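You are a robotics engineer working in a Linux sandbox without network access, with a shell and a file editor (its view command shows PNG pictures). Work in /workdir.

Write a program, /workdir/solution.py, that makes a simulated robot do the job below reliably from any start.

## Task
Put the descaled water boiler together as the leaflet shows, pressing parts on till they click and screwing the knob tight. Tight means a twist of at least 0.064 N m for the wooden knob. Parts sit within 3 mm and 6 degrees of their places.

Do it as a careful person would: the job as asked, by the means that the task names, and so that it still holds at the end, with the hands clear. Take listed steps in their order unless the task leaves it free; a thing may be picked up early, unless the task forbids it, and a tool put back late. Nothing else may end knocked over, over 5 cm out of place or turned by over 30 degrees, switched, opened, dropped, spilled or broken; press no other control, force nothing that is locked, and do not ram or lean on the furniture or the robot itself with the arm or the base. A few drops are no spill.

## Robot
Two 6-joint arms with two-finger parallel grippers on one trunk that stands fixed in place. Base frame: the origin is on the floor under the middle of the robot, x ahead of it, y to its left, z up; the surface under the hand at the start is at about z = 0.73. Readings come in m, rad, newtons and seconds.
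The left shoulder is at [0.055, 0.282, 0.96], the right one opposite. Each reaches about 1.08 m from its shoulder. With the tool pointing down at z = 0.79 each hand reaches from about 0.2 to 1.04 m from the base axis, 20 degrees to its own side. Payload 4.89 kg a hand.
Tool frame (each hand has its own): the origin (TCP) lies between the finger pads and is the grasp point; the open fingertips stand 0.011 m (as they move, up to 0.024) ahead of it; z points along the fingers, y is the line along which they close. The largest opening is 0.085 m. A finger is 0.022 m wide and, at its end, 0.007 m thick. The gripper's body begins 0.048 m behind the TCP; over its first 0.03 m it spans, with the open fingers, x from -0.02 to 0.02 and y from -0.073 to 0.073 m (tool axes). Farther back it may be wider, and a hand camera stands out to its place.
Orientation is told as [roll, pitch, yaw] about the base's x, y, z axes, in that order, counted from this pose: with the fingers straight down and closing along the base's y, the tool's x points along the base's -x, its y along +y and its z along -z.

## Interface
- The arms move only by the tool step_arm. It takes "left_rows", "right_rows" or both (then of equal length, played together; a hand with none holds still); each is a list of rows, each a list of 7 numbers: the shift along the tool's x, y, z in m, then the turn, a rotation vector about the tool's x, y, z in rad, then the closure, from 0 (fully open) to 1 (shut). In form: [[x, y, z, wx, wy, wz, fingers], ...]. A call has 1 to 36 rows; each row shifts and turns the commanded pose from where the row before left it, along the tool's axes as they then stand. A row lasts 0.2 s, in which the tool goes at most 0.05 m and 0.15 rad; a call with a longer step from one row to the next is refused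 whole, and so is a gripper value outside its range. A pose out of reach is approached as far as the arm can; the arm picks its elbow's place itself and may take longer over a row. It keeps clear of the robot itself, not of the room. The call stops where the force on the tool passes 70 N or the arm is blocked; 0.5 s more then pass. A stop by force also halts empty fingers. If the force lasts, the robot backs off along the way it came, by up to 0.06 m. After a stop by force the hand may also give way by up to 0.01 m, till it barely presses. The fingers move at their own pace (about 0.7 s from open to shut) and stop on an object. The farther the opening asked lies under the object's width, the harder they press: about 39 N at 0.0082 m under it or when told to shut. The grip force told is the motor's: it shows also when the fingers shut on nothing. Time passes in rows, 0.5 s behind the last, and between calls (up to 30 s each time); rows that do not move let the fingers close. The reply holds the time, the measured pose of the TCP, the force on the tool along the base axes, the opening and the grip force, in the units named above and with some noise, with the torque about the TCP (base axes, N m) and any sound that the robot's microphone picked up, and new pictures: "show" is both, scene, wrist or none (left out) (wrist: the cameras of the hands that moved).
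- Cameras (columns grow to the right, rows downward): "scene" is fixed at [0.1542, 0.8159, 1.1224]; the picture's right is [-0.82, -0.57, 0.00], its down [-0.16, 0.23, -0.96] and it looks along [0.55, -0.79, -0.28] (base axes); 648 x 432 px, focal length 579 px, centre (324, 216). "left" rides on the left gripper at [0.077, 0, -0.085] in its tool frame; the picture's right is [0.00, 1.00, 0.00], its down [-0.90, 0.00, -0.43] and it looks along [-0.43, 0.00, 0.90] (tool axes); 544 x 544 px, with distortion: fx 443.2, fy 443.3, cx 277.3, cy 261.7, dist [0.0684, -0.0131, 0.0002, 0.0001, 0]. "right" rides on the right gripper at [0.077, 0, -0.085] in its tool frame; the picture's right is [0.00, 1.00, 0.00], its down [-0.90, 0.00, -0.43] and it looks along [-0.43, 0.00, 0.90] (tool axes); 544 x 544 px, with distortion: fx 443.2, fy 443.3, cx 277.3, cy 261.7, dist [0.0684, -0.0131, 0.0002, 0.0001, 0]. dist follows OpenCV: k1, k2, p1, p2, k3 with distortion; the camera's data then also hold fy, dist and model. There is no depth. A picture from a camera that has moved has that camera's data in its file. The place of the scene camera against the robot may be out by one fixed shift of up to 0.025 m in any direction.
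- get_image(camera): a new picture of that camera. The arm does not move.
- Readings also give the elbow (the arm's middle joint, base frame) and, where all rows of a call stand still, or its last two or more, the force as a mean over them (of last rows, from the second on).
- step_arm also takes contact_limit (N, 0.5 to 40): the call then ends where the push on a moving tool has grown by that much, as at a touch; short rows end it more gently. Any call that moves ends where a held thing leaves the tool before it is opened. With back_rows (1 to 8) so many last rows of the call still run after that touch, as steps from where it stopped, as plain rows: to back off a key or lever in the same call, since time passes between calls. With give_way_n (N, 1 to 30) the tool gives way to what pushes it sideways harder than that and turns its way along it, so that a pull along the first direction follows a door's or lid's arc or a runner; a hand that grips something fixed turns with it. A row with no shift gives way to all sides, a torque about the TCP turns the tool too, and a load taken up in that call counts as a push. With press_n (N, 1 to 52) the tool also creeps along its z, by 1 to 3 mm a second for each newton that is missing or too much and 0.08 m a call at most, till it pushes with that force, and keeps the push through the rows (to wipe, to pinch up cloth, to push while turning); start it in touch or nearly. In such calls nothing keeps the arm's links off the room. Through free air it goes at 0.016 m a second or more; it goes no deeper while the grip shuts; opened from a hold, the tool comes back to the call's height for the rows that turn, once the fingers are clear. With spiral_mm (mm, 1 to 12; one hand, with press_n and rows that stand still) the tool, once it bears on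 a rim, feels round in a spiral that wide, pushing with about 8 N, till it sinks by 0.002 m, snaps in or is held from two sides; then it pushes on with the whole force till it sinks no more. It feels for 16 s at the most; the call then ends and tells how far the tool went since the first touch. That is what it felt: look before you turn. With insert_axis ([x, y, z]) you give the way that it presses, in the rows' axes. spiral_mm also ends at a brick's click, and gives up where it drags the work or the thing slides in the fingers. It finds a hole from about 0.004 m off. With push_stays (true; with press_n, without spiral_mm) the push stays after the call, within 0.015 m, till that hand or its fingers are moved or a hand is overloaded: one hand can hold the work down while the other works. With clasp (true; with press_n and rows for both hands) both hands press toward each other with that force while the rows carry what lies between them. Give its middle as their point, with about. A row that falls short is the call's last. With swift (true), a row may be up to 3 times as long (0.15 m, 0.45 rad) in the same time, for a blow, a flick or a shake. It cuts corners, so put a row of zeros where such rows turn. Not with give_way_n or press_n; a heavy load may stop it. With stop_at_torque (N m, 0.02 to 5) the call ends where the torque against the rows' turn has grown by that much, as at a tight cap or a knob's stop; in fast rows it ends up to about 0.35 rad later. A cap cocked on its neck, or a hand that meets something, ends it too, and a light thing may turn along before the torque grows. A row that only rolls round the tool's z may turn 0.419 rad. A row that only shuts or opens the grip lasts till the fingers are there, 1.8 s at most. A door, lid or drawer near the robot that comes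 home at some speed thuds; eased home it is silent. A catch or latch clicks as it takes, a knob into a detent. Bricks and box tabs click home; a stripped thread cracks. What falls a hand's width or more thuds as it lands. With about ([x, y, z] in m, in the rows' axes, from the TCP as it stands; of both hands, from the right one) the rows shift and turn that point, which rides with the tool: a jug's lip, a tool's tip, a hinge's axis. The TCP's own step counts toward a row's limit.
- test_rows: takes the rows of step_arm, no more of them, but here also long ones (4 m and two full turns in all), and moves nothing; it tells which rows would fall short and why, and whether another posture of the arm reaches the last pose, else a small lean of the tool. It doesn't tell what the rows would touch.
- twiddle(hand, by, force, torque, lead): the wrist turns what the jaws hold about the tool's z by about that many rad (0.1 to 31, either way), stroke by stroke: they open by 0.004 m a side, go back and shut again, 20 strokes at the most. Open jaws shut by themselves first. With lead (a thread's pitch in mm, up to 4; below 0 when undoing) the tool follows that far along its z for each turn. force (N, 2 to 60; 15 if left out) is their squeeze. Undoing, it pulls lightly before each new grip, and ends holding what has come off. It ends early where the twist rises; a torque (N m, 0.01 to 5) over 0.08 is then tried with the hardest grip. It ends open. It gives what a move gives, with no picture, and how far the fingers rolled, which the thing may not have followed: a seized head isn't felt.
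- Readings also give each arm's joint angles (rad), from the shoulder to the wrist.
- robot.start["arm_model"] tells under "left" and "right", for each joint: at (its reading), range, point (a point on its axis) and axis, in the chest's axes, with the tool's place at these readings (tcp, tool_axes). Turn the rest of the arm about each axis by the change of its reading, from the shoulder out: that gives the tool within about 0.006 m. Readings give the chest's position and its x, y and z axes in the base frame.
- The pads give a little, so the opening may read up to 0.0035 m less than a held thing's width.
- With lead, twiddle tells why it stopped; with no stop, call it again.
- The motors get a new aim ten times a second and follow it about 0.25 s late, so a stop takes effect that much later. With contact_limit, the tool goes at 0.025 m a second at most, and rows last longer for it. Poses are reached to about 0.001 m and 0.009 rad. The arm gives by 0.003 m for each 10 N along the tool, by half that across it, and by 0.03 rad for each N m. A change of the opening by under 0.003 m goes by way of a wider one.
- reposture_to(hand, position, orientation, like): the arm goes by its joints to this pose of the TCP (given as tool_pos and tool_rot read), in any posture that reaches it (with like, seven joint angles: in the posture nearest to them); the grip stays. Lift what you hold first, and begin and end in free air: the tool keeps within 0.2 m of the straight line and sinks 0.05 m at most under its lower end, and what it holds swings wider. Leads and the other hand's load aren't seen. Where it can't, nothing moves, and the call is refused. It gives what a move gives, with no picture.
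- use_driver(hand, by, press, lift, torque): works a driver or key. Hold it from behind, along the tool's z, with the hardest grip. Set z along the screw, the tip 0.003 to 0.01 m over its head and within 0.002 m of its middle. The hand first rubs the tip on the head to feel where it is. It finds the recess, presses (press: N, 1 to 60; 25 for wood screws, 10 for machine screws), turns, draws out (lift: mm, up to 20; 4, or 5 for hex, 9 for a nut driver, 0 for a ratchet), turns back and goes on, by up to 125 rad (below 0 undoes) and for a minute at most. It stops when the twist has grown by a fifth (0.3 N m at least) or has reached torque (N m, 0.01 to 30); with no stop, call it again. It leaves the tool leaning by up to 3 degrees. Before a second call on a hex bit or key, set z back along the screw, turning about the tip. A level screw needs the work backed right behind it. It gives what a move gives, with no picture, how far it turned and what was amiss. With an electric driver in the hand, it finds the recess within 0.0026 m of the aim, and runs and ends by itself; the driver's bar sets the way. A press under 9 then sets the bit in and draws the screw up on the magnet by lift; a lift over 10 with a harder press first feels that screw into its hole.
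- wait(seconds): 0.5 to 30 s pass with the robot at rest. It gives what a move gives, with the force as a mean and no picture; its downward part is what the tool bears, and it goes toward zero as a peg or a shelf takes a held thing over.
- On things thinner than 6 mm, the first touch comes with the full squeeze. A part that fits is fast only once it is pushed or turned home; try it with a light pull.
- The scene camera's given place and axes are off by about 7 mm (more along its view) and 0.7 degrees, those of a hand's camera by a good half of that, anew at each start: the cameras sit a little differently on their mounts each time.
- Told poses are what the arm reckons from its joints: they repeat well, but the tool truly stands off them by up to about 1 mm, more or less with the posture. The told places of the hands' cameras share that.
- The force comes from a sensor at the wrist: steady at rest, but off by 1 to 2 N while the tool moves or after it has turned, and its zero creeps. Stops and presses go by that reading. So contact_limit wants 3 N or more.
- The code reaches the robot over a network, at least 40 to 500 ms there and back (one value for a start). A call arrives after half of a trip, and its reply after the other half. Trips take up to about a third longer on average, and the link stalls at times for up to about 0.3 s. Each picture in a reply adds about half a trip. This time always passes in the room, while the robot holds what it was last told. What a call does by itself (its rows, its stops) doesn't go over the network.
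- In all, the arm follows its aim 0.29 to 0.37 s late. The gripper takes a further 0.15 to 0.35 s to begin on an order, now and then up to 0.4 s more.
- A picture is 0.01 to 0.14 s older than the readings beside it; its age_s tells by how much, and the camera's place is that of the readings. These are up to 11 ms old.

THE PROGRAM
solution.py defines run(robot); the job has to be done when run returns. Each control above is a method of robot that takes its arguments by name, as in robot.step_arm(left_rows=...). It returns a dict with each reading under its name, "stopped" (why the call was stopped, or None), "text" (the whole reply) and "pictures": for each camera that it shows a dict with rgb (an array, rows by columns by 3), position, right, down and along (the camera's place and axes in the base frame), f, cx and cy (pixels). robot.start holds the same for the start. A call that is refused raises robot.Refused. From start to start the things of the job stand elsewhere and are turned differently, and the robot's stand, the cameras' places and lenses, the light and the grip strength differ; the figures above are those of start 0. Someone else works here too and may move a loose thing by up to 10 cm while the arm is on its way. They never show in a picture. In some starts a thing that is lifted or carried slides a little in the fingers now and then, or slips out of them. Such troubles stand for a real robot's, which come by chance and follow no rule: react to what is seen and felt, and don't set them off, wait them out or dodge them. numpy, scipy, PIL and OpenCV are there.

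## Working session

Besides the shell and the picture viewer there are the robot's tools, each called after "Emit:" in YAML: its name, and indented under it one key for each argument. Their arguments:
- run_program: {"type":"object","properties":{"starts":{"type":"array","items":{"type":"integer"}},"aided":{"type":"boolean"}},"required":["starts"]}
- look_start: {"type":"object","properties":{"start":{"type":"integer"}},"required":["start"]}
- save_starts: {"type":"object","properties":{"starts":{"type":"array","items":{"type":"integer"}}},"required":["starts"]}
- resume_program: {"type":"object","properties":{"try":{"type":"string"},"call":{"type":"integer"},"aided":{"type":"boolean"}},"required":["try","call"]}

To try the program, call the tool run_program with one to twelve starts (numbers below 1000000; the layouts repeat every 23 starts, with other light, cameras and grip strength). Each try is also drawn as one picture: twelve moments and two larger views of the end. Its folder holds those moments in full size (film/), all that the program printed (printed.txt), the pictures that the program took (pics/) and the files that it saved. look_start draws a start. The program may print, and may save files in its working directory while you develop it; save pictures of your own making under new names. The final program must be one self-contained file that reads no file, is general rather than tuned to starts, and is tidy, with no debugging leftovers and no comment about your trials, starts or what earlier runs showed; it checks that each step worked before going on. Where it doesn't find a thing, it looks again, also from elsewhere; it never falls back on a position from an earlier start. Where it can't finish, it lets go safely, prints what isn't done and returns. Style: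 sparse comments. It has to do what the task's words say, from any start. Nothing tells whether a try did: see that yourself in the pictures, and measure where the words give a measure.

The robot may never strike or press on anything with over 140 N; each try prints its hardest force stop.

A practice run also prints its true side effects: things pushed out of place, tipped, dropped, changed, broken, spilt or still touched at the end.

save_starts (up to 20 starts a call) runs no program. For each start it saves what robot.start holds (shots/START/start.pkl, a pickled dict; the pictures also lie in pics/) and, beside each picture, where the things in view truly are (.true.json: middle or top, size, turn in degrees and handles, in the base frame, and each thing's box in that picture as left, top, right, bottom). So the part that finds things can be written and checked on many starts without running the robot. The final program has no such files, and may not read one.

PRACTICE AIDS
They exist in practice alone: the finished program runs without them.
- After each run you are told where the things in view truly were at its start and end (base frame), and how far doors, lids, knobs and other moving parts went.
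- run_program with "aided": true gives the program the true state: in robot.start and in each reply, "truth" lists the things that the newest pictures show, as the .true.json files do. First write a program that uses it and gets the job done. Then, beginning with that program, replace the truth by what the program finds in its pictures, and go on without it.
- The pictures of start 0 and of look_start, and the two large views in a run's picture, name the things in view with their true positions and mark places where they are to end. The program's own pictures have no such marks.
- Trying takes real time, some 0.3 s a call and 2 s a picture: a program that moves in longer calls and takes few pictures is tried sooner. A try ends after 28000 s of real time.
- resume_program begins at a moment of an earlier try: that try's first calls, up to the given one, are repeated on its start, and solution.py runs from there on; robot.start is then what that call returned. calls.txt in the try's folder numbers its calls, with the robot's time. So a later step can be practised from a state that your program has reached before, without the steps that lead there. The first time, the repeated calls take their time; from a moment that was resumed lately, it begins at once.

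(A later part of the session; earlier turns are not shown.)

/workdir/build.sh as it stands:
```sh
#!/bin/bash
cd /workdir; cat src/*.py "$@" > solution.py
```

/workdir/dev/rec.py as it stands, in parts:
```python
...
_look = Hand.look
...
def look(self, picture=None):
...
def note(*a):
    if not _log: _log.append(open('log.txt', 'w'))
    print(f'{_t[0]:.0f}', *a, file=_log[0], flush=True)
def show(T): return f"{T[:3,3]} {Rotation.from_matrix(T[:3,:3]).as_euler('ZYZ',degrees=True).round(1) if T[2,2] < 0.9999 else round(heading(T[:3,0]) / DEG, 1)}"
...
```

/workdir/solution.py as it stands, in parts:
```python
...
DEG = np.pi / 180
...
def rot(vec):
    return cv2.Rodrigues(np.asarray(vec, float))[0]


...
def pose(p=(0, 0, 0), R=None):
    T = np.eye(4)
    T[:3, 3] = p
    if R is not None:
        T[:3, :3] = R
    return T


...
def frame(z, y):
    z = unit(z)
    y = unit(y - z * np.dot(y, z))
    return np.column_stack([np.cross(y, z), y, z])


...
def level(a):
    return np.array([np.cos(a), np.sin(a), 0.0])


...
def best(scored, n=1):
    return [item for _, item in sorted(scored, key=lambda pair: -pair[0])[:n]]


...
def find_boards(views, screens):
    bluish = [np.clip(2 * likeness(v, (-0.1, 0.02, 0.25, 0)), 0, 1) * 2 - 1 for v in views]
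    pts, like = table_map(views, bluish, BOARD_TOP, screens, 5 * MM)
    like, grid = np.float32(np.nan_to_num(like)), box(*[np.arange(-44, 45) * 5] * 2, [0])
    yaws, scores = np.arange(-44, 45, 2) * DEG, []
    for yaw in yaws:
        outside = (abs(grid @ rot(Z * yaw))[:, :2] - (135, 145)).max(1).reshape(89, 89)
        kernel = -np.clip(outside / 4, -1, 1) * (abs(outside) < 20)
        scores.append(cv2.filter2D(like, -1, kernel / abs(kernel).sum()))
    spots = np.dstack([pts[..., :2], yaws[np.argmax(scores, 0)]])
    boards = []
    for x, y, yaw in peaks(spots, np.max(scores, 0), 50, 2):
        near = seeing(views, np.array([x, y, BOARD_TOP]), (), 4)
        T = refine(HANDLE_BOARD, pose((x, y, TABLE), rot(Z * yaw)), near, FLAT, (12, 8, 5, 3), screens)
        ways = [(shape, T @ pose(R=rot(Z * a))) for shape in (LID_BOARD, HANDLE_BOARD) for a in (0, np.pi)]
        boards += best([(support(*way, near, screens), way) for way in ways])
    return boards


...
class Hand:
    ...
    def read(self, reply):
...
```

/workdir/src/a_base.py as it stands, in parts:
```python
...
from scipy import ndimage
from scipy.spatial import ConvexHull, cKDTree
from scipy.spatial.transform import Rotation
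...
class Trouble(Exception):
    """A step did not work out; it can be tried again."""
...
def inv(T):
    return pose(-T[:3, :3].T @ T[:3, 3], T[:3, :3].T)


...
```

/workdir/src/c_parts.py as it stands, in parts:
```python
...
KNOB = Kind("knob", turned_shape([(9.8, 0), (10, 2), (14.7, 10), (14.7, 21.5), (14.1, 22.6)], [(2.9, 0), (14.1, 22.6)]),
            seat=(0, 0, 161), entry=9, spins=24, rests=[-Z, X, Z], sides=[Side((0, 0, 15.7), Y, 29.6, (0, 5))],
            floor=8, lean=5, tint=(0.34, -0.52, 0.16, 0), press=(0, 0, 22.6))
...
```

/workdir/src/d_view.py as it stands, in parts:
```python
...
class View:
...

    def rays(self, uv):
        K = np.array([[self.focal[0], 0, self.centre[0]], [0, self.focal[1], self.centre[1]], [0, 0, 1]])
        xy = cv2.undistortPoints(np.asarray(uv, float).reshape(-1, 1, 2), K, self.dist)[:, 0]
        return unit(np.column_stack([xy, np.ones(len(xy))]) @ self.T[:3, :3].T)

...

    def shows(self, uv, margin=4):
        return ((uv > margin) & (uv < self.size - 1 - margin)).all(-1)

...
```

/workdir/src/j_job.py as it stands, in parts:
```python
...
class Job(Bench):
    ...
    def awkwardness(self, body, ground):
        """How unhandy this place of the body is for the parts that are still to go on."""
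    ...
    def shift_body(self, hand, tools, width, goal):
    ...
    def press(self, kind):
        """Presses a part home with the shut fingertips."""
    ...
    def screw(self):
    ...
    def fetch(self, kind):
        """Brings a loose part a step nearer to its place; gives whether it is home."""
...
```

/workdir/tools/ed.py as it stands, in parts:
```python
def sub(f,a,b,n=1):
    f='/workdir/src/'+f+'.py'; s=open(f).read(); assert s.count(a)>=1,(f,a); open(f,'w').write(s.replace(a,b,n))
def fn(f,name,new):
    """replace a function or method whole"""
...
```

```bash
cd /workdir && cat src/j_job.py dev/rec.py
```

```text
# ---------------------------------------------------------------- the job

HOPS = [r * MM * level(2 * np.pi * i / n) for r, n in ((0, 1), (1.2, 6), (2.4, 10)) for i in range(n)]
TIGHT = 0.095


class Job(Bench):
    def snapped(self):
        return any(hand.sounds.rfind("snap") > hand.sounds.rfind("pop") for hand in self.hands)

    def awkwardness(self, body, ground):
        """How unhandy this place of the body is for the parts that are still to go on."""
        handle = apply(body, HANDLE.shape.corners)
        outline = apply(body, self.whole(BULK).corners)
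        cost = 12 * ground.intrusion(handle)
        for kind, T in self.loose.items():
            bulk = np.vstack([outline, handle]) if KINDS.index(kind) > KINDS.index(HANDLE) else outline
            cost += 80 * max(0.045 - outside(bulk, apply(T, kind.shape.corners)).min(), 0)
            if kind is HANDLE:
                up = np.sign(T[2, 1]) * Y
                tools = [pose((0.128, 0.013 * up[1], 0.09), frame(-up - Z, -up[1] * X))]
            else:
                top, lean = apply(kind.seat, kind.press) + 0.01 * Z, rot(-35 * DEG * Y * (kind is FILTER))
                tools = [pose(top, lean @ rot(Z * a) @ DOWN) for a in (0, np.pi)]
            cost += min(6, *(strain(hand.arm, body @ tool, ground) + 1.5 * (hand is not self.handiest(T[:3, 3]))
                             for hand in self.hands for tool in tools))
        return cost

    def arrange(self, effort):
        """Slides and turns the body to a handier place if that gains more than the effort."""
        ground = Ground(self.boards + self.parts(), self.far)
        limit = self.awkwardness(self.body, ground) - effort
        note('awkward', round(limit + effort, 2))  #DEV
        if limit < 1:
            return False
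        pts = skin([piece / MM for piece in self.whole(BULK).pieces if piece[:, 2].min() < 0.11], 7) + 3 * MM * Z
        shifts = [0 * Z] + [r * level(a) for r in (0.04, 0.09) for a in np.arange(2, 7) * np.pi / 4]
        ways = []
        for shift, turn in itertools.product(shifts, np.arange(-6, 7) * np.pi / 6):
            way = [shifted(self.body, t * shift) @ pose(R=rot(Z * t * turn)) for t in np.linspace(0, 1, 25)]
            if outside(self.table, way[-1][:3, 3]) < -0.1 and all(ground.room(apply(T, pts), ground.near) > 0 for T in way[2:]):
                cost = self.awkwardness(way[-1], ground) + 0.2 * abs(turn) + 6 * norm(shift)
                if cost < limit:
                    ways.append((-cost, (cost, way)))
        if LID in self.fitted:
            width, holds = 0.0278, [pose(0.176 * Z, rot(Z * a) @ DOWN) for a in np.arange(8) * np.pi / 4]
        else:
            width, holds = 0.004, [pose(0.0525 * level(a * DEG) + 0.149 * Z, frame(-Z, s * level(a * DEG)))
                                   for a in (-100, -65, 65, 100) for s in (-1, 1)]
        moves = []
        for (cost, way), hand, hold in itertools.product(best(ways, 6), self.hands, holds):
            tools = np.array(way) @ hold
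            cost += max(strain(hand.arm, tool, ground) for tool in tools[::6])
            if cost < np.inf and abs(np.diff(hand.arm.joints(tools)[:, 5])).max() < 1:
                moves.append((-cost, (hand, tools, way[-1])))
        for hand, tools, goal in best(moves):
            note('arrange', hand.side, show(self.body), show(goal), round(self.awkwardness(goal, ground), 2))  #DEV
            self.shift_body(hand, tools, width, goal)
        return bool(moves)

    def shift_body(self, hand, tools, width, goal):
        hand.opening, before = width + 0.02, self.body
        self.go(hand, shifted(tools[0], 0.07 * Z))
        if not self.track_body([hand.look()]) or norm((self.body - before)[:3, 3]) > 5 * MM:
            self.see_body(hand)
            raise Trouble("the body has moved")
        tools = self.body @ inv(before) @ tools
        if hand.move(shifted(tools[0], 0.03 * Z), tools[0], contact_limit=5):
            raise Trouble("the fingers met something at the body")
        hand.fingers(0)
        if abs(hand.gap - width) > 2.5 * MM + 0.05 * width:
            raise Trouble("the fingers missed the body")
        if not hand.move(*(shifted(tool, 0.01 * Z) for tool in tools), step=0.005, turn=0.08, contact_limit=12):
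            hand.move(tools[-1], step=0.003)
        moved = hand.T @ inv(tools[0]) @ self.body
        self.body = pose((*moved[:2, 3], TABLE), rot(Z * heading(moved[:3, 0])))
        self.release(hand, Z, 0.02)
        self.see_body(hand)

    def plan(self, kind):
        ground, T = self.ground(kind), self.loose[kind]
        self.snags = []
        plan = direct_plan(kind, T, self.hands, ground, self.body)
        note('direct', kind.name, round(plan.cost, 2))  #DEV
        if plan.cost > 3:
            detour = detour_plan(kind, T, self.hands, ground, self.body, ground.open_spots(self.area))
            note('detour', round(detour.cost, 2), detour.hand and show(detour.goal))  #DEV
            plan = min(plan, detour, key=lambda p: p.cost)
        note('plan', plan.hand and (plan.hand.side, (plan.grip.hold[:3, 3] / MM).round(1), plan.grip.hold[:3, 2].round(2), plan.grip.tool[:3, 2].round(2), plan.grip.tool[:3, 0].round(2)))  #DEV
        return plan

    def pick(self, kind, hand, grip, score):
        hand.opening = grip.width + PLAY
        self.go(hand, shifted(grip.tool, 0.03 * Z))
        view = hand.look()
        T = refine(kind.shape, grip.part, [view], (3, 3, 0.01, 0.01, 0.01, 0.01 if kind.round else 1.5), (8, 5, 3, 2))
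        note('hover', view.name, round(support(kind.shape, T, [view], self.boiler()), 2), ((T - grip.part)[:2, 3] / MM).round(1))  #DEV
        keep([view], kind.shape, T)  #DEV
        if support(kind.shape, T, [view], self.boiler()) < 0.5 * score:
            raise Trouble(f"the {kind.name} has moved")
        tool = T @ grip.hold
        hand.move(shifted(tool, 0.025 * Z), tool, contact_limit=5)
        if hand.T[2, 3] - tool[2, 3] > 2.5 * MM:
            self.snags = [(Shape(plain=finger_blocks(hand.gap)[::3]), shifted(hand.T, -0.03 * Z))]
            raise Trouble(f"the fingers met something at the {kind.name}")
        hand.fingers(0)
        if abs(hand.gap - grip.width) > 3.5 * MM:
            raise Trouble(f"the fingers missed the {kind.name}")
        off = inv(hand.T) @ tool
        hand.load = Load(kind, pose(off[:3, 3] * (1, 0, 1), rot(rotvec(off) * Y)) @ inv(grip.hold), grip.width, T)
        del self.loose[kind]
        hand.move(shifted(hand.aim, 0.035 * Z), step=0.012)

    def in_hand(self, hand, watcher):
        """Measures how the part sits in the fingers; the other hand's camera shows its lean better. Gives the view."""
        (shape, before), = hand.carried()
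        view, at = watcher.look(), hand.T @ pose((0, 0, finger_tip(hand.gap) - 8 * MM))
        if watcher is not hand:
            view.screens += [(Shape(plain=finger_blocks(hand.gap) + palm_blocks()), hand.T), (shape, before)]
        T = held_pose(shape, before, at, view, self.boiler(), (0,) if watcher is hand else range(-9, 10, 3))
        D = inv(at) @ T @ inv(before) @ at  #DEV
        note('in hand' if watcher is hand else 'aside', view.name, round(support(shape, T, [view], self.boiler()), 2), (D[:3, 3] / MM).round(1), (rotvec(D) / DEG).round(1), against_truth(hand.load.kind, T))  #DEV
        keep([view], shape, T)  #DEV
        hand.load.held = inv(hand.T) @ T
        return view

    def release(self, hand, away, play=PLAY):
        hand.load = None
        hand.fingers(hand.gap + play)
        hand.move(shifted(hand.aim, 0.035 * away), step=0.012)

    def put_down(self, hand, goal):
        load = hand.load
        self.go(hand, shifted(goal @ inv(load.held), 0.02 * Z))
        self.in_hand(hand, hand)
        tool = goal @ inv(load.held)
        hand.move(shifted(tool, 0.012 * Z))
        hand.move(shifted(tool, -0.003 * Z), step=1.2 * MM, contact_limit=3)
        self.loose[load.kind] = goal
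        self.release(hand, Z)

    def present(self, hand, seat, doubtful):
        """Brings the part to just above its place, checking the body and the grip on the way."""
        load, kind = hand.load, hand.load.kind
        high, low = max(0.16 - apply(seat, kind.shape.corners)[:, 2].min(), kind.entry + 0.03), kind.entry + 0.011

        def tool(aside, up):
            T = self.body @ shifted(seat, (aside, 0, up)) @ inv(load.held)
            if not hand.arm.reaches(T) or stop_short(kind, seat @ inv(load.held), load.width) > kind.slack + 2 * MM:
                raise Trouble(f"the {kind.name} cannot go on as it is held")
            return T

        def look(watcher, enough):
            return self.track_body([self.in_hand(hand, watcher)], enough)

        for _ in range(3):
            watcher = hand
            self.go(hand, tool(kind.aside, high))
            if kind is HANDLE:
                self.in_hand(hand, hand)
                there = not hand.move(tool(kind.aside, high), tool(kind.aside, low), contact_limit=4)
                watcher = self.onlooker(hand) if there else hand
                there = there and look(watcher, 0.2 if watcher is hand else 0.4)
            else:
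                there = look(hand, 0.42)
                if there and doubtful:
                    self.in_hand(hand, self.onlooker(hand))
            if there and not hand.move(tool(kind.aside, low), tool(0, low), contact_limit=4) and look(watcher, 0.2):
                return
            self.withdraw(hand)
            doubtful |= there
            if not there:
                self.look_round()
        raise Trouble(f"the {kind.name} cannot be brought to its place")

    def withdraw(self, hand):
        """Takes the held part up and off the boiler."""
        kind = hand.load.kind
        self.park(self.other(hand))
        aside, off, up = (inv(self.body @ kind.seat) @ hand.T @ hand.load.held)[:3, 3]
        if np.hypot(aside, off) < 0.04:
            clear = shifted(hand.aim, max(kind.entry + 0.012 - up, 0) * Z)
            hand.move(clear, shifted(clear, max(kind.aside - aside, 0) * self.body[:3, 0]), step=0.006)

    def insert(self, hand, seat):
        """Feels for the opening in small hops, which do not drag the boiler, and lets the part in."""
        load, kind = hand.load, hand.load.kind
        tool = self.body @ seat @ inv(load.held)
        short = max(stop_short(kind, seat @ inv(load.held), load.width), MM)
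        depth, felt = min(8 * MM, kind.entry / 2, kind.entry - short - MM), []

        def height():
            return hand.T[2, 3] - tool[2, 3]

        def inside():
            return height() < max([kind.entry, *felt]) - depth or self.snapped()

        def hop(aside):
            above = shifted(tool, aside + max(hand.aim[2, 3] - tool[2, 3], max([kind.entry, *felt]) + 2.5 * MM) * Z)
            hand.move(shifted(hand.aim, (above - hand.aim)[2, 3] * Z), above, step=2 * MM)
            hand.move(shifted(tool, aside + short * Z), step=0.8 * MM, contact_limit=3 if kind is KNOB else 5)
            note('probe', (aside[:2] / MM).round(1), ((hand.T - tool)[:3, 3] / MM).round(1), 'short', round(short / MM, 1), hand.sounds)  #DEV
            felt.append(height())
            return felt[-1] < felt[0] - 1.5 * MM if kind is KNOB else inside()

        if kind is KNOB:  # the first touch, off the hole, gives the height of the stud's end
            return any(hop(aside) for aside in [5 * MM * tool[:3, 1], *HOPS])
        for aside in HOPS:
            if hop(aside):
                return True
            if np.ptp(felt) > 1.2 * MM:
                if felt[-1] == min(felt) or not hop(HOPS[np.argmin(felt)]):
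                    hand.move(hand.aim, press_n=6, spiral_mm=2, insert_axis=(-hand.aim[2, :3]).tolist())
                    note('spiral', ((hand.T - tool)[:3, 3] / MM).round(1), hand.sounds)  #DEV
                return inside()
        return False

    def secure(self, hand, seat):
        """Makes sure that the part will stay when it is let go."""
        load, kind = hand.load, hand.load.kind
        if kind is FILTER:  # the rails bear on it from both sides
            start, pushes = hand.aim, []
            for side in (-1, 1, 0):
                hand.move(*[start @ pose(side * 2.2 * MM * Y)] * 4, step=1.2 * MM)
                pushes.append(hand.force @ start[:3, 1])
            note('rails', np.round(pushes, 1))  #DEV
            return pushes[0] - pushes[1] > 1.0
        if kind is KNOB:
            room = hand.arm.high[5] - hand.arm.flip[1] * hand.arm.joints(hand.T)[5]
            hand.move(hand.aim @ pose(R=rot(Z * min(room, 2))), press_n=4)
        elif kind in (TUBE, LID) and stop_short(kind, seat @ inv(load.held), load.width) < 0:
            return self.push(kind, hand, (self.body @ seat @ inv(load.held))[2, 3])
        return True

    def push(self, kind, hand, home):
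        """Presses down, harder each time, till the part is in; the tool is then at about the height home."""
        for force in (8, 20, 38):
            if self.snapped() or hand.T[2, 3] < home - 3 * MM:
                break
            hand.move(shifted(hand.aim, (home - hand.aim[2, 3] - (2 + 0.5 * force) * MM) * Z), step=1.2 * MM, contact_limit=force)
            note('push', force, round((hand.T[2, 3] - home) / MM, 1), hand.sounds)  #DEV
            if kind is FILTER and hand.stopped and abs(hand.T[2, 3] - home) < 1.5 * MM:  # it has no catch
                return True
        return self.snapped()

    def come_over(self, kind, top):
        """Brings a hand over a part that stands in its place; gives the hand and its pose at top in the body's frame."""
        ground = self.ground()
        hand, tool = min(((hand, pose(top, rot(Z * a) @ DOWN)) for hand in self.hands for a in (0, np.pi)),
                         key=lambda way: strain(way[0].arm, self.body @ way[1], ground) + norm((way[0].T - self.body)[:3, 3]))
        hand.opening = 0.04
        self.go(hand, shifted(self.body @ tool, (kind.entry + 0.025) * Z))
        self.check_body(kind, hand)
        return hand, tool

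    def check_body(self, kind, hand):
        view = hand.look()
        view.screens.append((kind.shape, self.body @ kind.seat))
        if not self.track_body([view], 0.4):
            self.back_off()
            self.look_round()
            raise Trouble("the body has moved")
        T = refine(kind.shape, self.body @ kind.seat, [view], (0.2, 0.2, 5, 0.5, 0.5, 0.5), (12, 8, 5, 3, 2), self.boiler())  #DEV
        note('sits', view.name, round(support(kind.shape, T, [view], self.boiler()), 2), ((inv(self.body @ kind.seat) @ T)[:3, 3] / MM).round(1), against_truth(kind, T))  #DEV
        keep([view], kind.shape, T, self.boiler())  #DEV

    def press(self, kind):
        """Presses a part home with the shut fingertips."""
        hand, tool = self.come_over(kind, apply(kind.seat, kind.press) + finger_tip(0) * Z)
        tool = self.body @ tool
        hand.fingers(0)
        hand.move(shifted(tool, (kind.entry + 5 * MM) * Z), shifted(tool, 5 * MM * Z), contact_limit=4)
        done = self.push(kind, hand, tool[2, 3])
        hand.move(shifted(hand.aim, 0.04 * Z))
        return done

    def twist(self, hand):
        """Turns the knob a little further and gives the twist that this takes."""
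        hand.fingers(0)
        held = []
        for _ in range(3):
            hand.move(hand.aim @ pose(R=rot(Z * 0.025)), turn=0.025)
            held.append(hand.torque[2])
        free = []
        for _ in range(3):
            hand.fingers(0.04)
            free.append(hand.torque[2])
        note('twist', held, free, hand.sounds)  #DEV
        return np.mean(held) - np.mean(free)

    def screw(self):
        hand, tool = self.come_over(KNOB, (0.172 + finger_tip(0.03)) * Z)
        rolled = 0
        while rolled < 70:
            goal = pose((self.body @ tool)[:3, 3], rot(swing(hand.aim[:3, 2], -Z)) @ hand.aim[:3, :3])
            if hand.move(shifted(goal, (hand.aim - goal)[2, 3] * Z), goal, contact_limit=4):
                break
            hand.read(reply := self.robot.twiddle(hand=hand.side, by=12.5, lead=0.9, force=15, torque=0.08))
            note('twiddle', (hand.T[:3, 3] - self.body[:3, 3]) / MM, hand.stopped, hand.reply.get('fingers rolled'), hand.sounds)  #DEV
            hand.aim, rolled = hand.T, rolled + max(abs(reply["fingers rolled"]), 3)
            if "nothing" in hand.stopped:
                break
            for _ in range(8 if hand.stopped else 0):
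                twist = self.twist(hand)
                if twist > TIGHT:
                    self.release(hand, Z)
                    return True
                if twist < 0.03:
                    break
            self.check_body(KNOB, hand)
        return False

    def put_on(self, hand, seat):
        """Sets the held part into its place and lets go; gives whether it is home already."""
        kind = hand.load.kind
        for doubtful in (False, True):
            self.present(hand, seat, doubtful)
            for each in self.hands:
                each.sounds = ""
            if self.insert(hand, seat) and self.secure(hand, seat):
                self.standing = kind
                self.release(hand, -hand.T[:3, 2])
                return kind is not KNOB and self.snapped()
            self.withdraw(hand)
        raise Trouble(f"the {kind.name} does not go in")

    def fetch(self, kind):
        """Brings a loose part a step nearer to its place; gives whether it is home."""
        score = self.see_part(kind)
        plan, aboard = self.plan(kind), self.aboard(kind)
        if plan.cost > 4 and not aboard and self.arrange(1 if plan.cost > 12 else 2):
            return False
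        if plan.hand is None and not aboard:
            raise Trouble(f"there is no way to take the {kind.name}")
        if plan.hand is None:
            self.standing = kind
            del self.loose[kind]
            return False
        self.pick(kind, plan.hand, plan.grip, score)
        return (self.put_on if plan.direct else self.put_down)(plan.hand, plan.goal)

    def attempt(self, kind):
        home = self.standing is None and self.fetch(kind)
        if not home and self.standing:
            home = self.screw() if kind is KNOB else self.press(kind)
            self.standing = None
            if not home:
                raise Trouble(f"the {kind.name} did not go home")
        if home:
            self.standing = None
            self.fitted.append(kind)

    def back_off(self):
        """Lays down what is held and lifts the hands."""
        for hand in self.hands:
            if hand.load:
                with contextlib.suppress(Trouble, self.robot.Refused):
                    self.withdraw(hand)
                    self.put_down(hand, hand.load.origin)
            if hand.T[2, 3] < 0.95 or hand.load:
                self.release(hand, Z)

    def persist(self, step, done, tries):
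        for _ in range(tries):
            try:
                step()
                if done():
                    return
            except (Trouble, self.robot.Refused) as trouble:
                print(f"trying again: {trouble}")
                note('TROUBLE', trouble)  #DEV
                self.back_off()
        raise Lost("too many tries")


def run(robot):
    job = Job(robot)
    try:
        job.persist(job.first_look, lambda: True, 3)
        with contextlib.suppress(Lost):
            job.persist(lambda: job.arrange(2), lambda: True, 3)
        for kind in KINDS:
            job.persist(lambda: job.attempt(kind), lambda: kind in job.fitted, 10)
    except Lost as reason:
        print(f"giving up: {reason}; not fitted:", ", ".join(kind.name for kind in KINDS if kind not in job.fitted))
        note('LOST', reason)  #DEV
        job.back_off()
    with contextlib.suppress(Lost):
        job.persist(lambda: job.park(*job.hands), lambda: True, 2)
    verdict(job)  #DEV

import pickle, time
np.set_printoptions(precision=4, suppress=True, linewidth=200, legacy='1.25')
NM = dict(zip(KINDS, ['scale filter', 'steam tube', 'water boiler handle', 'switch cover', 'lamp lens', 'water boiler lid', 'wooden knob']))
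_look = Hand.look
_n = [0]; _truth = {}; _t = [0.0]; _log = []; _kept = []
def look(self, picture=None):
    truth = None
    if picture is None:
        r = self.robot.get_image(camera=self.side); picture = r["pictures"][self.side]; truth = r.get('truth')
    _truth.update({t['name']: t for t in truth or []})
    v = _look(self, picture)
    d = dict(picture); d['rgb'] = cv2.imencode('.png', d['rgb'])[1]
    pickle.dump(dict(pic=d, side=self.side, tool=self.T, gap=self.gap, camera=self.camera, offset=self.mount.offset, truth=truth), open(f'v{_n[0]:03d}.pkl', 'wb'))
    v.name = _n[0]; _n[0] += 1
    return v
Hand.look = look
def note(*a):
    if not _log: _log.append(open('log.txt', 'w'))
    print(f'{_t[0]:.0f}', *a, file=_log[0], flush=True)
def show(T): return f"{T[:3,3]} {Rotation.from_matrix(T[:3,:3]).as_euler('ZYZ',degrees=True).round(1) if T[2,2] < 0.9999 else round(heading(T[:3,0]) / DEG, 1)}"
def log_move(h, target, rows, options):
    _t[0] = h.reply['time_s']
    note('   mv', h.side[0], len(rows), options.get('contact_limit', ''), h.T[:3, 3], 'err', ((h.T - target)[:3, 3] / MM).round(1), round(1000 * norm(rotvec(inv(target) @ h.T))), 'F', h.force.round(0), 'gap', round(h.gap / MM, 1), h.stopped[11:75], h.reply.get('heard') or '')
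def against_truth(kind, T):
    t = _truth.get(NM[kind])
    return '' if t is None else f"TRUTH {((apply(T, kind.shape.middle) - t['centre']) / MM).round(1)} tilt {np.arccos(np.clip(T[2, 2], -1, 1)) / DEG:.1f}/{t['tilt']}"
def keep(views, shape, T, others=()):
    name = next((k.name for k in KINDS if k.shape is shape), 'body')
    _kept.extend((v.name, name, T, v.mount.offset) for v in views)
    pickle.dump(_kept, open('kept.pk', 'wb'))
def verdict(job):
    print('fitted', len(job.fitted), 'pics', _n[0], 'cpu', round(time.process_time()))
def after(job, hand, kind):
    pass
import io, base64, zlib
_calls = [0]
class Counted:
    def __init__(self, robot): self._r = robot
    def __getattr__(self, name):
        a = getattr(self._r, name)
        if name in ('start', 'Refused'): return a
        def call(**kw):
            _calls[0] += 1
            return a(**kw)
        return call
def _globals(): return {k: v for k, v in globals().items() if isinstance(v, (Kind, Shape)) or (isinstance(v, type) and v.__module__ == __name__)}
def mark(job, tag, *extra):
    ids = {id(v): k for k, v in _globals().items()}; ids[id(job.robot)] = 'robot'; ids[id(job.views)] = 'views'
    for h in job.hands: ids[id(h.reply)] = 'reply'
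    with open(f'state_{_calls[0]:03d}_{tag}.pk', 'wb') as f:
        p = pickle.Pickler(f); p.persistent_id = lambda o: ids.get(id(o)); p.dump((job, extra))
def unmark(robot, text):
    g = dict(_globals(), robot=Counted(robot), views=[], reply=robot.start)
    u = pickle.Unpickler(io.BytesIO(zlib.decompress(base64.b64decode(text)))); u.persistent_load = g.__getitem__
    return u.load()
_run, _attempt, _insert = run, Job.attempt, Job.insert
def run(robot): _run(Counted(robot))
def attempt(self, kind):
    mark(self, 'attempt_' + kind.name.split()[-1], kind); return _attempt(self, kind)
def insert(self, hand, seat):
    mark(self, 'insert_' + hand.load.kind.name.split()[-1], hand, seat); return _insert(self, hand, seat)
Job.attempt, Job.insert = attempt, insert
```

```bash
cd /workdir && ls runs | tail -12; cat lg; for d in runs/024*; do echo == $d; f=$(find $d -name log.txt); grep -h -E "rails|twist|TROUBLE|LOST|twiddle" $f | cut -c1-170; done
```

```text
023_start31
023_start33
023_start34
023_start35
024_start41
024_start42
024_start44
024_start46
024_start49
024_start52
024_start61
024_start62
#!/bin/bash
# lg RUN START [from to] : overview, or everything between two times
f=$(printf "/workdir/runs/%03d_start%s/log.txt" $1 $2)
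if [ -z "$3" ]; then grep -v "  mv\| spot " $f | cut -c1-${W:-170}; else awk -v a=$3 -v b=$4 '$1>=a && $1<=b' $f | grep -v " spot " | cut -c1-${W:-150}; fi
== runs/024_start41
132 rails [ 2.2 -1.8  0.7]
329 TROUBLE the fingers missed the lamp lens
503 twiddle [  0.2152   0.0805 195.2329]  12.497 
548 twiddle [  0.3606   0.0644 194.0328]  12.497 
603 twiddle [ -0.5569   0.0142 194.3328] the twist at the wrist rose to the torque asked for 10.367 
664 twist [0.18, 0.17, 0.17] [-0.02, -0.01, -0.02] 
== runs/024_start42
189 rails [ 2.  -1.1 -0.2]
502 TROUBLE the lid slipped out of the fingers
666 twiddle [ -0.2393   0.1582 193.3002]  12.497 
721 twiddle [  0.4806   0.2867 192.9002]  12.497 
776 twiddle [ -0.57    -0.2885 194.5003] the twist at the wrist rose to the torque asked for 9.704 
836 twist [0.07, 0.08, 0.1] [0.0, -0.02, -0.01] 
845 twist [0.08, 0.09, 0.08] [0.0, -0.02, -0.02] 
== runs/024_start44
246 rails [ 2.8 -1.8  0.5]
618 TROUBLE the lid slipped out of the fingers
777 twiddle [  0.776    0.1827 194.6999]  12.497 
824 twiddle [  0.062    0.0464 193.5001]  12.497 
878 twiddle [ -0.0641  -0.2821 194.8   ] the twist at the wrist rose to the torque asked for 10.28 
946 twist [0.14, 0.14, 0.15] [0.04, 0.05, 0.04] 
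== runs/024_start46
117 TROUBLE the scale filter slipped out of the fingers
232 rails [ 3.5 -1.2  0.8]
544 twiddle [  0.3117  -0.4485 195.3006]  12.497 
597 twiddle [ -0.0461   0.3084 194.0007]  12.497 
650 twiddle [  0.2306   0.5275 193.9008] the twist at the wrist rose to the torque asked for 10.193 
709 twist [0.09, 0.18, 0.17] [-0.02, -0.02, -0.02] 
== runs/024_start49
175 rails [ 2.6 -1.3  1.6]
598 twiddle [  0.1699  -0.4803 194.0893]  12.497 
644 twiddle [  0.4091   0.3855 194.2893]  12.497 
699 twiddle [  0.4503   0.1439 194.2892] the twist at the wrist rose to the torque asked for 9.495 
758 twist [0.08, 0.11, 0.13] [0.03, 0.02, 0.0] 
768 twist [0.11, 0.08, 0.11] [0.01, 0.01, 0.01] 
776 twist [0.07, 0.1, 0.1] [0.0, -0.01, 0.01] 
785 twist [0.24, 0.22, 0.18] [-0.01, 0.0, 0.0] 
== runs/024_start52
203 rails [ 2.3 -1.9  1.1]
638 twiddle [ -0.4526   0.0433 194.1986]  12.497 
685 twiddle [  0.5343   0.5194 193.9984]  12.497 
740 twiddle [  0.1792  -0.0021 194.7982] the twist at the wrist rose to the torque asked for 10.367 
806 twist [0.02, 0.02, 0.01] [-0.1, -0.1, -0.09] 
== runs/024_start61
223 rails [ 1.4 -1.4  0.5]
546 TROUBLE the lid slipped out of the fingers
703 twiddle [  0.1855   0.5445 195.5997]  12.497 
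750 twiddle [  0.1229  -0.2469 194.1995]  12.497 
803 twiddle [ -0.1022  -0.2996 194.5992] the twist at the wrist rose to the torque asked for 9.529 
862 twist [0.07, 0.09, 0.11] [0.01, -0.01, 0.01] 
870 twist [0.07, 0.08, 0.12] [0.02, 0.01, 0.01] 
879 twist [0.08, 0.09, 0.21] [0.02, 0.02, 0.02] 
== runs/024_start62
165 rails [ 3.  -2.9 -0.4]
547 twiddle [  0.0944  -0.4427 194.0974]  12.497 
592 twiddle [  0.1226   0.3619 193.8972]  12.497 
648 twiddle [  0.2734   0.2633 195.897 ] the twist at the wrist rose to the torque asked for 10.489 
715 twist [-0.14, -0.12, -0.12] [-0.23, -0.22, -0.24] 
```

```bash
cd /workdir && grep -l -i "crack" runs/*/log.txt | head; cat tools/ed.py; cat > /tmp/e1.py <<'EOF'
from ed import *
import re
s = open('/workdir/src/d_view.py').read()
a = s.index("    def rays(self, uv):"); b = s.index("    def shows(self, uv")
open('/workdir/src/d_view.py','w').write(s[:a] + s[b:])
sub('f_hand', '''    def look(self, picture=None):
        view = View(picture or self.robot.get_image(camera=self.side)["pictures"][self.side], self.mount)''',
'''    def look(self):
        view = View(self.robot.get_image(camera=self.side)["pictures"][self.side], self.mount)''')
sub('e_fit', '''        outside = (abs(grid @ rot(Z * yaw))[:, :2] - (135, 145)).max(1).reshape(89, 89)
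        kernel = -np.clip(outside / 4, -1, 1) * (abs(outside) < 20)''',
'''        beyond = (abs(grid @ rot(Z * yaw))[:, :2] - (135, 145)).max(1).reshape(89, 89)
        kernel = -np.clip(beyond / 4, -1, 1) * (abs(beyond) < 20)''')
sub('j_job', "width, holds = 0.0278,", "width, pinches = 0.0278,")
sub('j_job', '''            width, holds = 0.004, [pose(0.0525 * level(a * DEG) + 0.149 * Z, frame(-Z, s * level(a * DEG)))
                                   for a in''', '''            width, pinches = 0.004, [pose(0.0525 * level(a * DEG) + 0.149 * Z, frame(-Z, s * level(a * DEG)))
                                     for a in''')
sub('j_job', '''hand, hold in itertools.product(best(ways, 6), self.hands, holds):
            tools = np.array(way) @ hold''', '''hand, pinch in itertools.product(best(ways, 6), self.hands, pinches):
            tools = np.array(way) @ pinch''')
s = open('/workdir/dev/rec.py').read()
a = s.index("def look(self, picture=None):"); b = s.index("    d = dict(picture)")
s = s[:a] + '''def look(self):
    v = _look(self)
    picture, truth = v.picture, _last[0].get('truth')
    _truth.update({t['name']: t for t in truth or []})
''' + s[b:]
s = s.replace("            return a(**kw)\n", "            _last[0] = a(**kw)\n            return _last[0]\n").replace("_calls = [0]\n", "_calls = [0]; _last = [{}]\n")
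open('/workdir/dev/rec.py','w').write(s)
EOF
PYTHONPATH=/workdir/tools python3 /tmp/e1.py; grep -n "rays\|on_level" tools/*.py | cut -c1-120
cat > final.sh <<'EOF'
#!/bin/bash
cd /workdir; cat src/*.py | grep -v '#DEV$' > solution.py
EOF
chmod +x final.sh; ./final.sh
cat > tools/lint.py <<'EOF'
import ast, collections, re, builtins, symtable
src = open('/workdir/solution.py').read()
tree = ast.parse(src)
uses = collections.Counter()
for n in ast.walk(tree):
    if isinstance(n, ast.Name) and isinstance(n.ctx, ast.Load): uses[n.id] += 1
    if isinstance(n, ast.Attribute) and isinstance(n.ctx, ast.Load): uses[n.attr] += 1
for n in ast.walk(tree):
    if isinstance(n, (ast.FunctionDef, ast.ClassDef)) and not uses[n.name] and not n.name.startswith('__'): print('unused def', n.name, n.lineno)
    if isinstance(n, ast.Attribute) and isinstance(n.ctx, ast.Store) and not uses[n.attr]: print('unused attr', n.attr, n.lineno)
    if isinstance(n, ast.Name) and isinstance(n.ctx, ast.Store) and not uses[n.id] and n.id != '_': print('unused name', n.id, n.lineno)
    if isinstance(n, (ast.Import, ast.ImportFrom)):
        for a in n.names:
            if not uses[a.asname or a.name]: print('unused import', a.name)
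top = {n.name for n in tree.body if isinstance(n, (ast.FunctionDef, ast.ClassDef))}
for n in tree.body:
    if isinstance(n, ast.Assign): top |= {m.id for t in n.targets for m in ast.walk(t) if isinstance(m, ast.Name)}
    if isinstance(n, (ast.Import, ast.ImportFrom)): top |= {a.asname or a.name for a in n.names}
for f in ast.walk(tree):
    if isinstance(f, ast.FunctionDef):
        st = {m.id for m in ast.walk(f) if isinstance(m, ast.Name) and isinstance(m.ctx, ast.Store)} | {a.arg for a in f.args.args}
        ld = {m.id for m in ast.walk(f) if isinstance(m, ast.Name) and isinstance(m.ctx, ast.Load)}
        for v in st - ld - {'_', 'self'}: print('unused local', f.name, v)
        for v in st & top: print('shadows', f.name, v)
def walk(t):
    for s in t.get_symbols():
        if s.is_global() and s.is_referenced() and s.get_name() not in top and not hasattr(builtins, s.get_name()): print('undefined', t.get_name(), s.get_name())
    for c in t.get_children(): walk(c)
walk(symtable.symtable(src, 's', 'exec'))
L = src.split('\n'); print(len(L), 'lines; longest', max(map(len, L)), 'over 130:', [i + 1 for i, l in enumerate(L) if len(l) > 130])
EOF
python3 tools/lint.py
```

```text
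def sub(f,a,b,n=1):
    f='/workdir/src/'+f+'.py'; s=open(f).read(); assert s.count(a)>=1,(f,a); open(f,'w').write(s.replace(a,b,n))
def fn(f,name,new):
    """replace a function or method whole"""
    import ast
    f='/workdir/src/'+f+'.py'; s=open(f).read(); L=s.split('\n')
    ns=[n for n in ast.walk(ast.parse(s)) if isinstance(n,(ast.FunctionDef,ast.ClassDef)) and n.name==name and n.col_offset<=4]
    assert len(ns)==1,(name,len(ns)); n=ns[0]
    a=min([n.lineno]+[d.lineno for d in n.decorator_list])
    new=new.strip('\n').split('\n') if new.strip() else []
    open(f,'w').write('\n'.join(L[:a-1]+new+L[n.end_lineno+(0 if new else 1 if n.col_offset else 2):]))
unused import cKDTree
unused def wrap 40
unused def run 1759
unused local shift_body goal
undefined top block
undefined top r
undefined top n
undefined top i
1772 lines; longest 130 over 130: []
```

```bash
cd /workdir && cat > /tmp/e2.py <<'EOF'
from ed import *
sub('a_base', "import ConvexHull, cKDTree", "import ConvexHull")
fn('a_base', 'wrap', '')
sub('j_job', "def shift_body(self, hand, tools, width, goal):", "def shift_body(self, hand, tools, width):")
sub('j_job', '''moves.append((-cost, (hand, tools, way[-1])))
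        for hand, tools, goal in best(moves):
            note('arrange', hand.side, show(self.body), show(goal), round(self.awkwardness(goal, ground), 2))  #DEV
            self.shift_body(hand, tools, width, goal)''', '''moves.append((-cost, (hand, tools)))
        for hand, tools in best(moves):
            note('arrange', hand.side, show(self.body), show(tools[-1] @ inv(tools[0]) @ self.body))  #DEV
            self.shift_body(hand, tools, width)''')
fn('j_job', 'attempt', '''
    def attempt(self, kind):
        home = self.standing is None and self.fetch(kind)
        if self.standing and not home:
            home = self.screw() if kind is KNOB else self.press(kind)
        placed, self.standing = self.standing, None
        if home:
            self.fitted.append(kind)
        elif placed:
            raise Trouble(f"the {kind.name} did not go home")
''')
EOF
PYTHONPATH=/workdir/tools python3 /tmp/e2.py; grep -n "wrap\b\|cKDTree" tools/*.py dev/*.py | cut -c1-100; ./build.sh dev/rec.py; python3 -c "import solution"
```

```text
tools/meas.py:50:                    p2,_=S2.outline(apply(inv(T),v.eye)); d,i=cKDTree(p2).query(pts
```

Emit:
run_program:
  starts: [99,106,100,101,102,103,104,105]

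```text
start 99: the program ran to its end; ended at 799 s after 243 calls; force stops 0; side effects: none; picture: runs/025_start99/film.png
truly, at the start (base frame, m): water boiler body middle [0.686, 0.029, 0.8], turned -76.0 degrees; scale filter middle [0.728, 0.143, 0.739], turned 94.0 degrees; steam tube middle [0.635, 0.21, 0.789], turned -90.0 degrees; water boiler handle middle [0.689, -0.188, 0.75], turned -90.0 degrees; switch cover middle [0.698, -0.308, 0.747], turned 162.0 degrees; lamp lens middle [0.849, -0.358, 0.74], turned 8.0 degrees; water boiler lid middle [0.592, 0.401, 0.756], turned 125.0 degrees; wooden knob middle [0.781, 0.246, 0.749], turned -145.0 degrees; boiler lid board middle [0.705, 0.3, 0.744], turned -90.0 degrees; boiler handle board middle [0.705, -0.24, 0.738], turned -90.0 degrees
truly, at the end (base frame, m): water boiler body middle [0.663, -0.004, 0.8], turned -144.0 degrees; water boiler handle middle [0.583, -0.061, 0.807], turned -144.0 degrees; switch cover middle [0.578, -0.065, 0.872], turned 36.0 degrees; lamp lens middle [0.603, -0.047, 0.872], turned 43.0 degrees; water boiler lid middle [0.665, -0.003, 0.882], turned 86.0 degrees; wooden knob middle [0.665, -0.003, 0.903], turned -170.0 degrees
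truly, parts that move: kettle lid turns from 0 (shut) to 82 (open) degrees: -0 at the start, -0 to -0 on the way, -0 at the end; kettle switch turns from 0 (shut) to 14 (open) degrees: 0 at the start, 0 to 0 on the way, 0 at the end
fitted 7 pics 67 cpu 73

start 106: the program ran to its end; ended at 789 s after 280 calls; force stops 0; side effects: none; picture: runs/025_start106/film.png
truly, at the start (base frame, m): water boiler body middle [0.593, 0.071, 0.8], turned -86.0 degrees; scale filter middle [0.515, 0.292, 0.742], turned 179.0 degrees; steam tube middle [0.517, 0.245, 0.789], turned -94.0 degrees; water boiler handle middle [0.546, -0.148, 0.75], turned -82.0 degrees; switch cover middle [0.55, -0.256, 0.747], turned 33.0 degrees; lamp lens middle [0.693, -0.251, 0.748], turned -136.0 degrees; water boiler lid middle [0.682, 0.332, 0.756], turned 33.0 degrees; wooden knob middle [0.404, 0.326, 0.741], turned -82.0 degrees; boiler lid board middle [0.594, 0.329, 0.744], turned -94.0 degrees; boiler handle board middle [0.568, -0.198, 0.738], turned -82.0 degrees; cup middle [0.814, -0.067, 0.767], turned -86.0 degrees; saucer middle [0.813, -0.05, 0.741], turned -90.0 degrees; kettle lid middle [0.94, -0.256, 0.924], turned to -0.0 degrees (shut 0.0, open 82.0); water boiler leaflet middle [0.958, 0.273, 0.863], turned -89.0 degrees
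truly, at the end (base frame, m): water boiler body middle [0.592, 0.072, 0.8], turned -96.0 degrees; water boiler handle middle [0.582, -0.026, 0.807], turned -95.0 degrees; switch cover middle [0.582, -0.032, 0.872], turned 85.0 degrees; lamp lens middle [0.584, -0.002, 0.872], turned -52.0 degrees; water boiler lid middle [0.592, 0.073, 0.882], turned -3.0 degrees; wooden knob middle [0.592, 0.073, 0.903], turned -79.0 degrees; boiler lid board middle [0.594, 0.329, 0.744], turned -94.0 degrees
truly, parts that move: kettle lid turns from 0 (shut) to 82 (open) degrees: -0 at the start, -0 to -0 on the way, -0 at the end; kettle switch turns from 0 (shut) to 14 (open) degrees: 0 at the start, 0 to 0 on the way, 0 at the end
fitted 7 pics 93 cpu 107

start 100: the program ran to its end; ended at 805 s after 290 calls; force stops 0; side effects: none; picture: runs/025_start100/film.png
truly, at the start (base frame, m): water boiler body middle [0.597, -0.032, 0.8], turned -14.0 degrees; scale filter middle [0.62, 0.169, 0.742], turned 155.0 degrees; steam tube middle [0.479, 0.129, 0.789], turned -88.0 degrees; water boiler handle middle [0.564, -0.227, 0.75], turned -91.0 degrees; switch cover middle [0.419, -0.279, 0.738], turned 87.0 degrees; lamp lens middle [0.601, -0.307, 0.748], turned -56.0 degrees; water boiler lid middle [0.441, 0.301, 0.756], turned 139.0 degrees; wooden knob middle [0.7, 0.105, 0.741], turned -158.0 degrees; boiler handle board middle [0.579, -0.279, 0.738], turned -91.0 degrees; boiler lid board middle [0.545, 0.222, 0.744], turned -88.0 degrees; cup middle [0.814, -0.167, 0.767], turned -86.0 degrees; saucer middle [0.813, -0.15, 0.741], turned -90.0 degrees; silver sachet middle [0.783, -0.005, 0.733]
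truly, at the end (base frame, m): water boiler body middle [0.597, -0.032, 0.8], turned -14.0 degrees; steam tube middle [0.625, -0.039, 0.805], turned -134.0 degrees; water boiler handle middle [0.693, -0.056, 0.807], turned -14.0 degrees; switch cover middle [0.419, -0.279, 0.738], turned 87.0 degrees; lamp lens middle [0.601, -0.307, 0.748], turned -56.0 degrees; water boiler lid middle [0.441, 0.301, 0.756], turned 139.0 degrees; wooden knob middle [0.701, 0.104, 0.741], turned -159.0 degrees
truly, parts that move: kettle lid turns from 0 (shut) to 82 (open) degrees: -0 at the start, -0 to -0 on the way, -0 at the end; kettle switch turns from 0 (shut) to 14 (open) degrees: 0 at the start, 0 to 0 on the way, 0 at the end
trying again: the scale filter slipped out of the fingers
trying again: the switch cover has moved
trying again: the switch cover has moved
trying again: the switch cover has moved
trying again: the switch cover has moved
trying again: the switch cover has moved
trying again: the switch cover has moved
trying again: the switch cover has moved
trying again: the switch cover has moved
trying again: the switch cover has moved
trying again: the switch cover has moved
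giving up: too many tries; not fitted: switch cover, lamp lens, lid, knob
fitted 3 pics 93 cpu 96

start 101: the program ran to its end; ended at 638 s after 224 calls; force stops 0; side effects: none; picture: runs/025_start101/film.png
truly, at the start (base frame, m): water boiler body middle [0.617, 0.072, 0.8], turned -84.0 degrees; scale filter middle [0.593, 0.21, 0.742], turned 11.0 degrees; steam tube middle [0.476, 0.251, 0.789], turned -87.0 degrees; water boiler handle middle [0.54, -0.155, 0.75], turned -95.0 degrees; switch cover middle [0.401, -0.047, 0.743], turned -12.0 degrees; lamp lens middle [0.64, -0.146, 0.748], turned 41.0 degrees; water boiler lid middle [0.565, 0.42, 0.756], turned -91.0 degrees; wooden knob middle [0.533, 0.271, 0.749], turned 81.0 degrees; boiler lid board middle [0.541, 0.345, 0.744], turned -87.0 degrees; boiler handle board middle [0.551, -0.208, 0.738], turned -95.0 degrees; cup middle [0.814, -0.067, 0.767], turned -86.0 degrees; saucer middle [0.813, -0.05, 0.741], turned -90.0 degrees; silver sachet middle [0.787, 0.098, 0.733]
truly, at the end (base frame, m): water boiler body middle [0.618, 0.072, 0.8], turned -90.0 degrees; water boiler handle middle [0.618, -0.027, 0.807], turned -90.0 degrees; switch cover middle [0.618, -0.033, 0.872], turned -90.0 degrees; lamp lens middle [0.618, -0.003, 0.872], turned 86.0 degrees; water boiler lid middle [0.618, 0.073, 0.882], turned -137.0 degrees; wooden knob middle [0.618, 0.073, 0.903], turned 52.0 degrees; boiler lid board middle [0.541, 0.345, 0.744], turned -87.0 degrees
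truly, parts that move: kettle switch turns from 0 (shut) to 14 (open) degrees: 0 at the start, 0 to 0 on the way, 0 at the end; kettle lid turns from 0 (shut) to 82 (open) degrees: -0 at the start, -0 to -0 on the way, -0 at the end
fitted 7 pics 65 cpu 49

start 102: the program ran to its end; ended at 642 s after 230 calls; force stops 0; side effects: none; picture: runs/025_start102/film.png
truly, at the start (base frame, m): water boiler body middle [0.661, 0.088, 0.8], turned 25.0 degrees; scale filter middle [0.725, 0.305, 0.742], turned 24.0 degrees; steam tube middle [0.569, 0.28, 0.789], turned -94.0 degrees; water boiler handle middle [0.632, -0.171, 0.75], turned -81.0 degrees; switch cover middle [0.726, -0.231, 0.747], turned -85.0 degrees; lamp lens middle [0.54, -0.283, 0.748], turned -120.0 degrees; water boiler lid middle [0.604, 0.434, 0.756], turned 139.0 degrees; wooden knob middle [0.685, 0.283, 0.749], turned -129.0 degrees; boiler lid board middle [0.646, 0.364, 0.744], turned -94.0 degrees; boiler handle board middle [0.656, -0.22, 0.738], turned -81.0 degrees; cup middle [0.914, -0.067, 0.767], turned -86.0 degrees; kettle lid middle [1.04, -0.256, 0.924], turned to -0.0 degrees (shut 0.0, open 82.0); saucer middle [0.913, -0.05, 0.741], turned -90.0 degrees
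truly, at the end (base frame, m): water boiler body middle [0.665, 0.087, 0.8], turned -128.0 degrees; water boiler handle middle [0.605, 0.009, 0.807], turned -128.0 degrees; switch cover middle [0.601, 0.004, 0.872], turned -129.0 degrees; lamp lens middle [0.62, 0.028, 0.872], turned -67.0 degrees; water boiler lid middle [0.666, 0.088, 0.882], turned 116.0 degrees; wooden knob middle [0.666, 0.088, 0.903], turned -135.0 degrees
truly, parts that move: kettle lid turns from 0 (shut) to 82 (open) degrees: -0 at the start, -0 to -0 on the way, -0 at the end; kettle switch turns from 0 (shut) to 14 (open) degrees: 0 at the start, 0 to 0 on the way, 0 at the end
fitted 7 pics 69 cpu 62

start 103: the program ran to its end; ended at 1104 s after 362 calls; force stops 0; side effects: none; picture: runs/025_start103/film.png
truly, at the start (base frame, m): water boiler body middle [0.736, 0.104, 0.8], turned 82.0 degrees; scale filter middle [0.793, 0.455, 0.737], turned -88.0 degrees; steam tube middle [0.576, 0.3, 0.789], turned -90.0 degrees; water boiler handle middle [0.625, -0.101, 0.75], turned -91.0 degrees; switch cover middle [0.795, -0.235, 0.739], turned 94.0 degrees; lamp lens middle [0.509, 0.045, 0.737], turned -17.0 degrees; water boiler lid middle [0.666, 0.517, 0.756], turned -96.0 degrees; wooden knob middle [0.764, 0.261, 0.749], turned 80.0 degrees; boiler lid board middle [0.645, 0.39, 0.744], turned -90.0 degrees; boiler handle board middle [0.64, -0.153, 0.738], turned -91.0 degrees
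truly, at the end (base frame, m): water boiler body middle [0.69, 0.108, 0.8], turned -165.0 degrees; water boiler handle middle [0.594, 0.082, 0.807], turned -165.0 degrees; switch cover middle [0.589, 0.081, 0.872], turned -166.0 degrees; lamp lens middle [0.618, 0.089, 0.872], turned 19.0 degrees; water boiler lid middle [0.691, 0.108, 0.882], turned -126.0 degrees; wooden knob middle [0.691, 0.108, 0.903], turned 65.0 degrees; boiler lid board middle [0.645, 0.391, 0.744], turned -90.0 degrees
truly, parts that move: kettle lid turns from 0 (shut) to 82 (open) degrees: -0 at the start, -0 to -0 on the way, -0 at the end; kettle switch turns from 0 (shut) to 14 (open) degrees: 0 at the start, 0 to 0 on the way, 0 at the end
fitted 7 pics 128 cpu 202

start 104: the program ran to its end; ended at 1160 s after 403 calls; force stops 0; side effects: none; picture: runs/025_start104/film.png
truly, at the start (base frame, m): water boiler body middle [0.741, -0.005, 0.8], turned -176.0 degrees; scale filter middle [0.706, 0.211, 0.742], turned -99.0 degrees; steam tube middle [0.615, 0.159, 0.789], turned -89.0 degrees; water boiler handle middle [0.704, -0.208, 0.75], turned -98.0 degrees; switch cover middle [0.819, -0.211, 0.747], turned 156.0 degrees; lamp lens middle [0.619, -0.156, 0.748], turned 172.0 degrees; water boiler lid middle [0.829, 0.217, 0.755], turned 55.0 degrees; wooden knob middle [0.659, 0.416, 0.745], turned 175.0 degrees; boiler lid board middle [0.684, 0.25, 0.744], turned -89.0 degrees; boiler handle board middle [0.712, -0.262, 0.738], turned -98.0 degrees
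truly, at the end (base frame, m): water boiler body middle [0.647, -0.001, 0.8], turned -154.0 degrees; water boiler handle middle [0.558, -0.044, 0.807], turned -154.0 degrees; switch cover middle [0.553, -0.047, 0.872], turned -154.0 degrees; lamp lens middle [0.58, -0.034, 0.872], turned -177.0 degrees; water boiler lid middle [0.648, -0.001, 0.882], turned 20.0 degrees; wooden knob middle [0.648, -0.001, 0.903], turned 134.0 degrees
truly, parts that move: kettle lid turns from 0 (shut) to 82 (open) degrees: -0 at the start, -0 to -0 on the way, -0 at the end
fitted 7 pics 136 cpu 255

start 105: the program ran to its end; ended at 625 s after 236 calls; force stops 0; side effects: none; picture: runs/025_start105/film.png
truly, at the start (base frame, m): water boiler body middle [0.74, -0.018, 0.8], turned -135.0 degrees; scale filter middle [0.563, 0.406, 0.739], turned -56.0 degrees; steam tube middle [0.618, 0.174, 0.789], turned -89.0 degrees; water boiler handle middle [0.689, -0.245, 0.75], turned -90.0 degrees; switch cover middle [0.803, -0.254, 0.747], turned 20.0 degrees; lamp lens middle [0.585, -0.224, 0.748], turned -140.0 degrees; water boiler lid middle [0.74, 0.35, 0.756], turned 105.0 degrees; wooden knob middle [0.721, 0.21, 0.749], turned 117.0 degrees; boiler lid board middle [0.688, 0.265, 0.744], turned -89.0 degrees; boiler handle board middle [0.704, -0.297, 0.738], turned -90.0 degrees
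truly, at the end (base frame, m): water boiler body middle [0.74, -0.016, 0.8], turned -145.0 degrees; water boiler handle middle [0.66, -0.073, 0.807], turned -145.0 degrees; switch cover middle [0.655, -0.076, 0.872], turned 36.0 degrees; lamp lens middle [0.679, -0.059, 0.872], turned -105.0 degrees; water boiler lid middle [0.741, -0.015, 0.882], turned 78.0 degrees; wooden knob middle [0.741, -0.015, 0.903], turned 93.0 degrees
truly, parts that move: kettle lid turns from 0 (shut) to 82 (open) degrees: -0 at the start, -0 to -0 on the way, -0 at the end
fitted 7 pics 66 cpu 49
```

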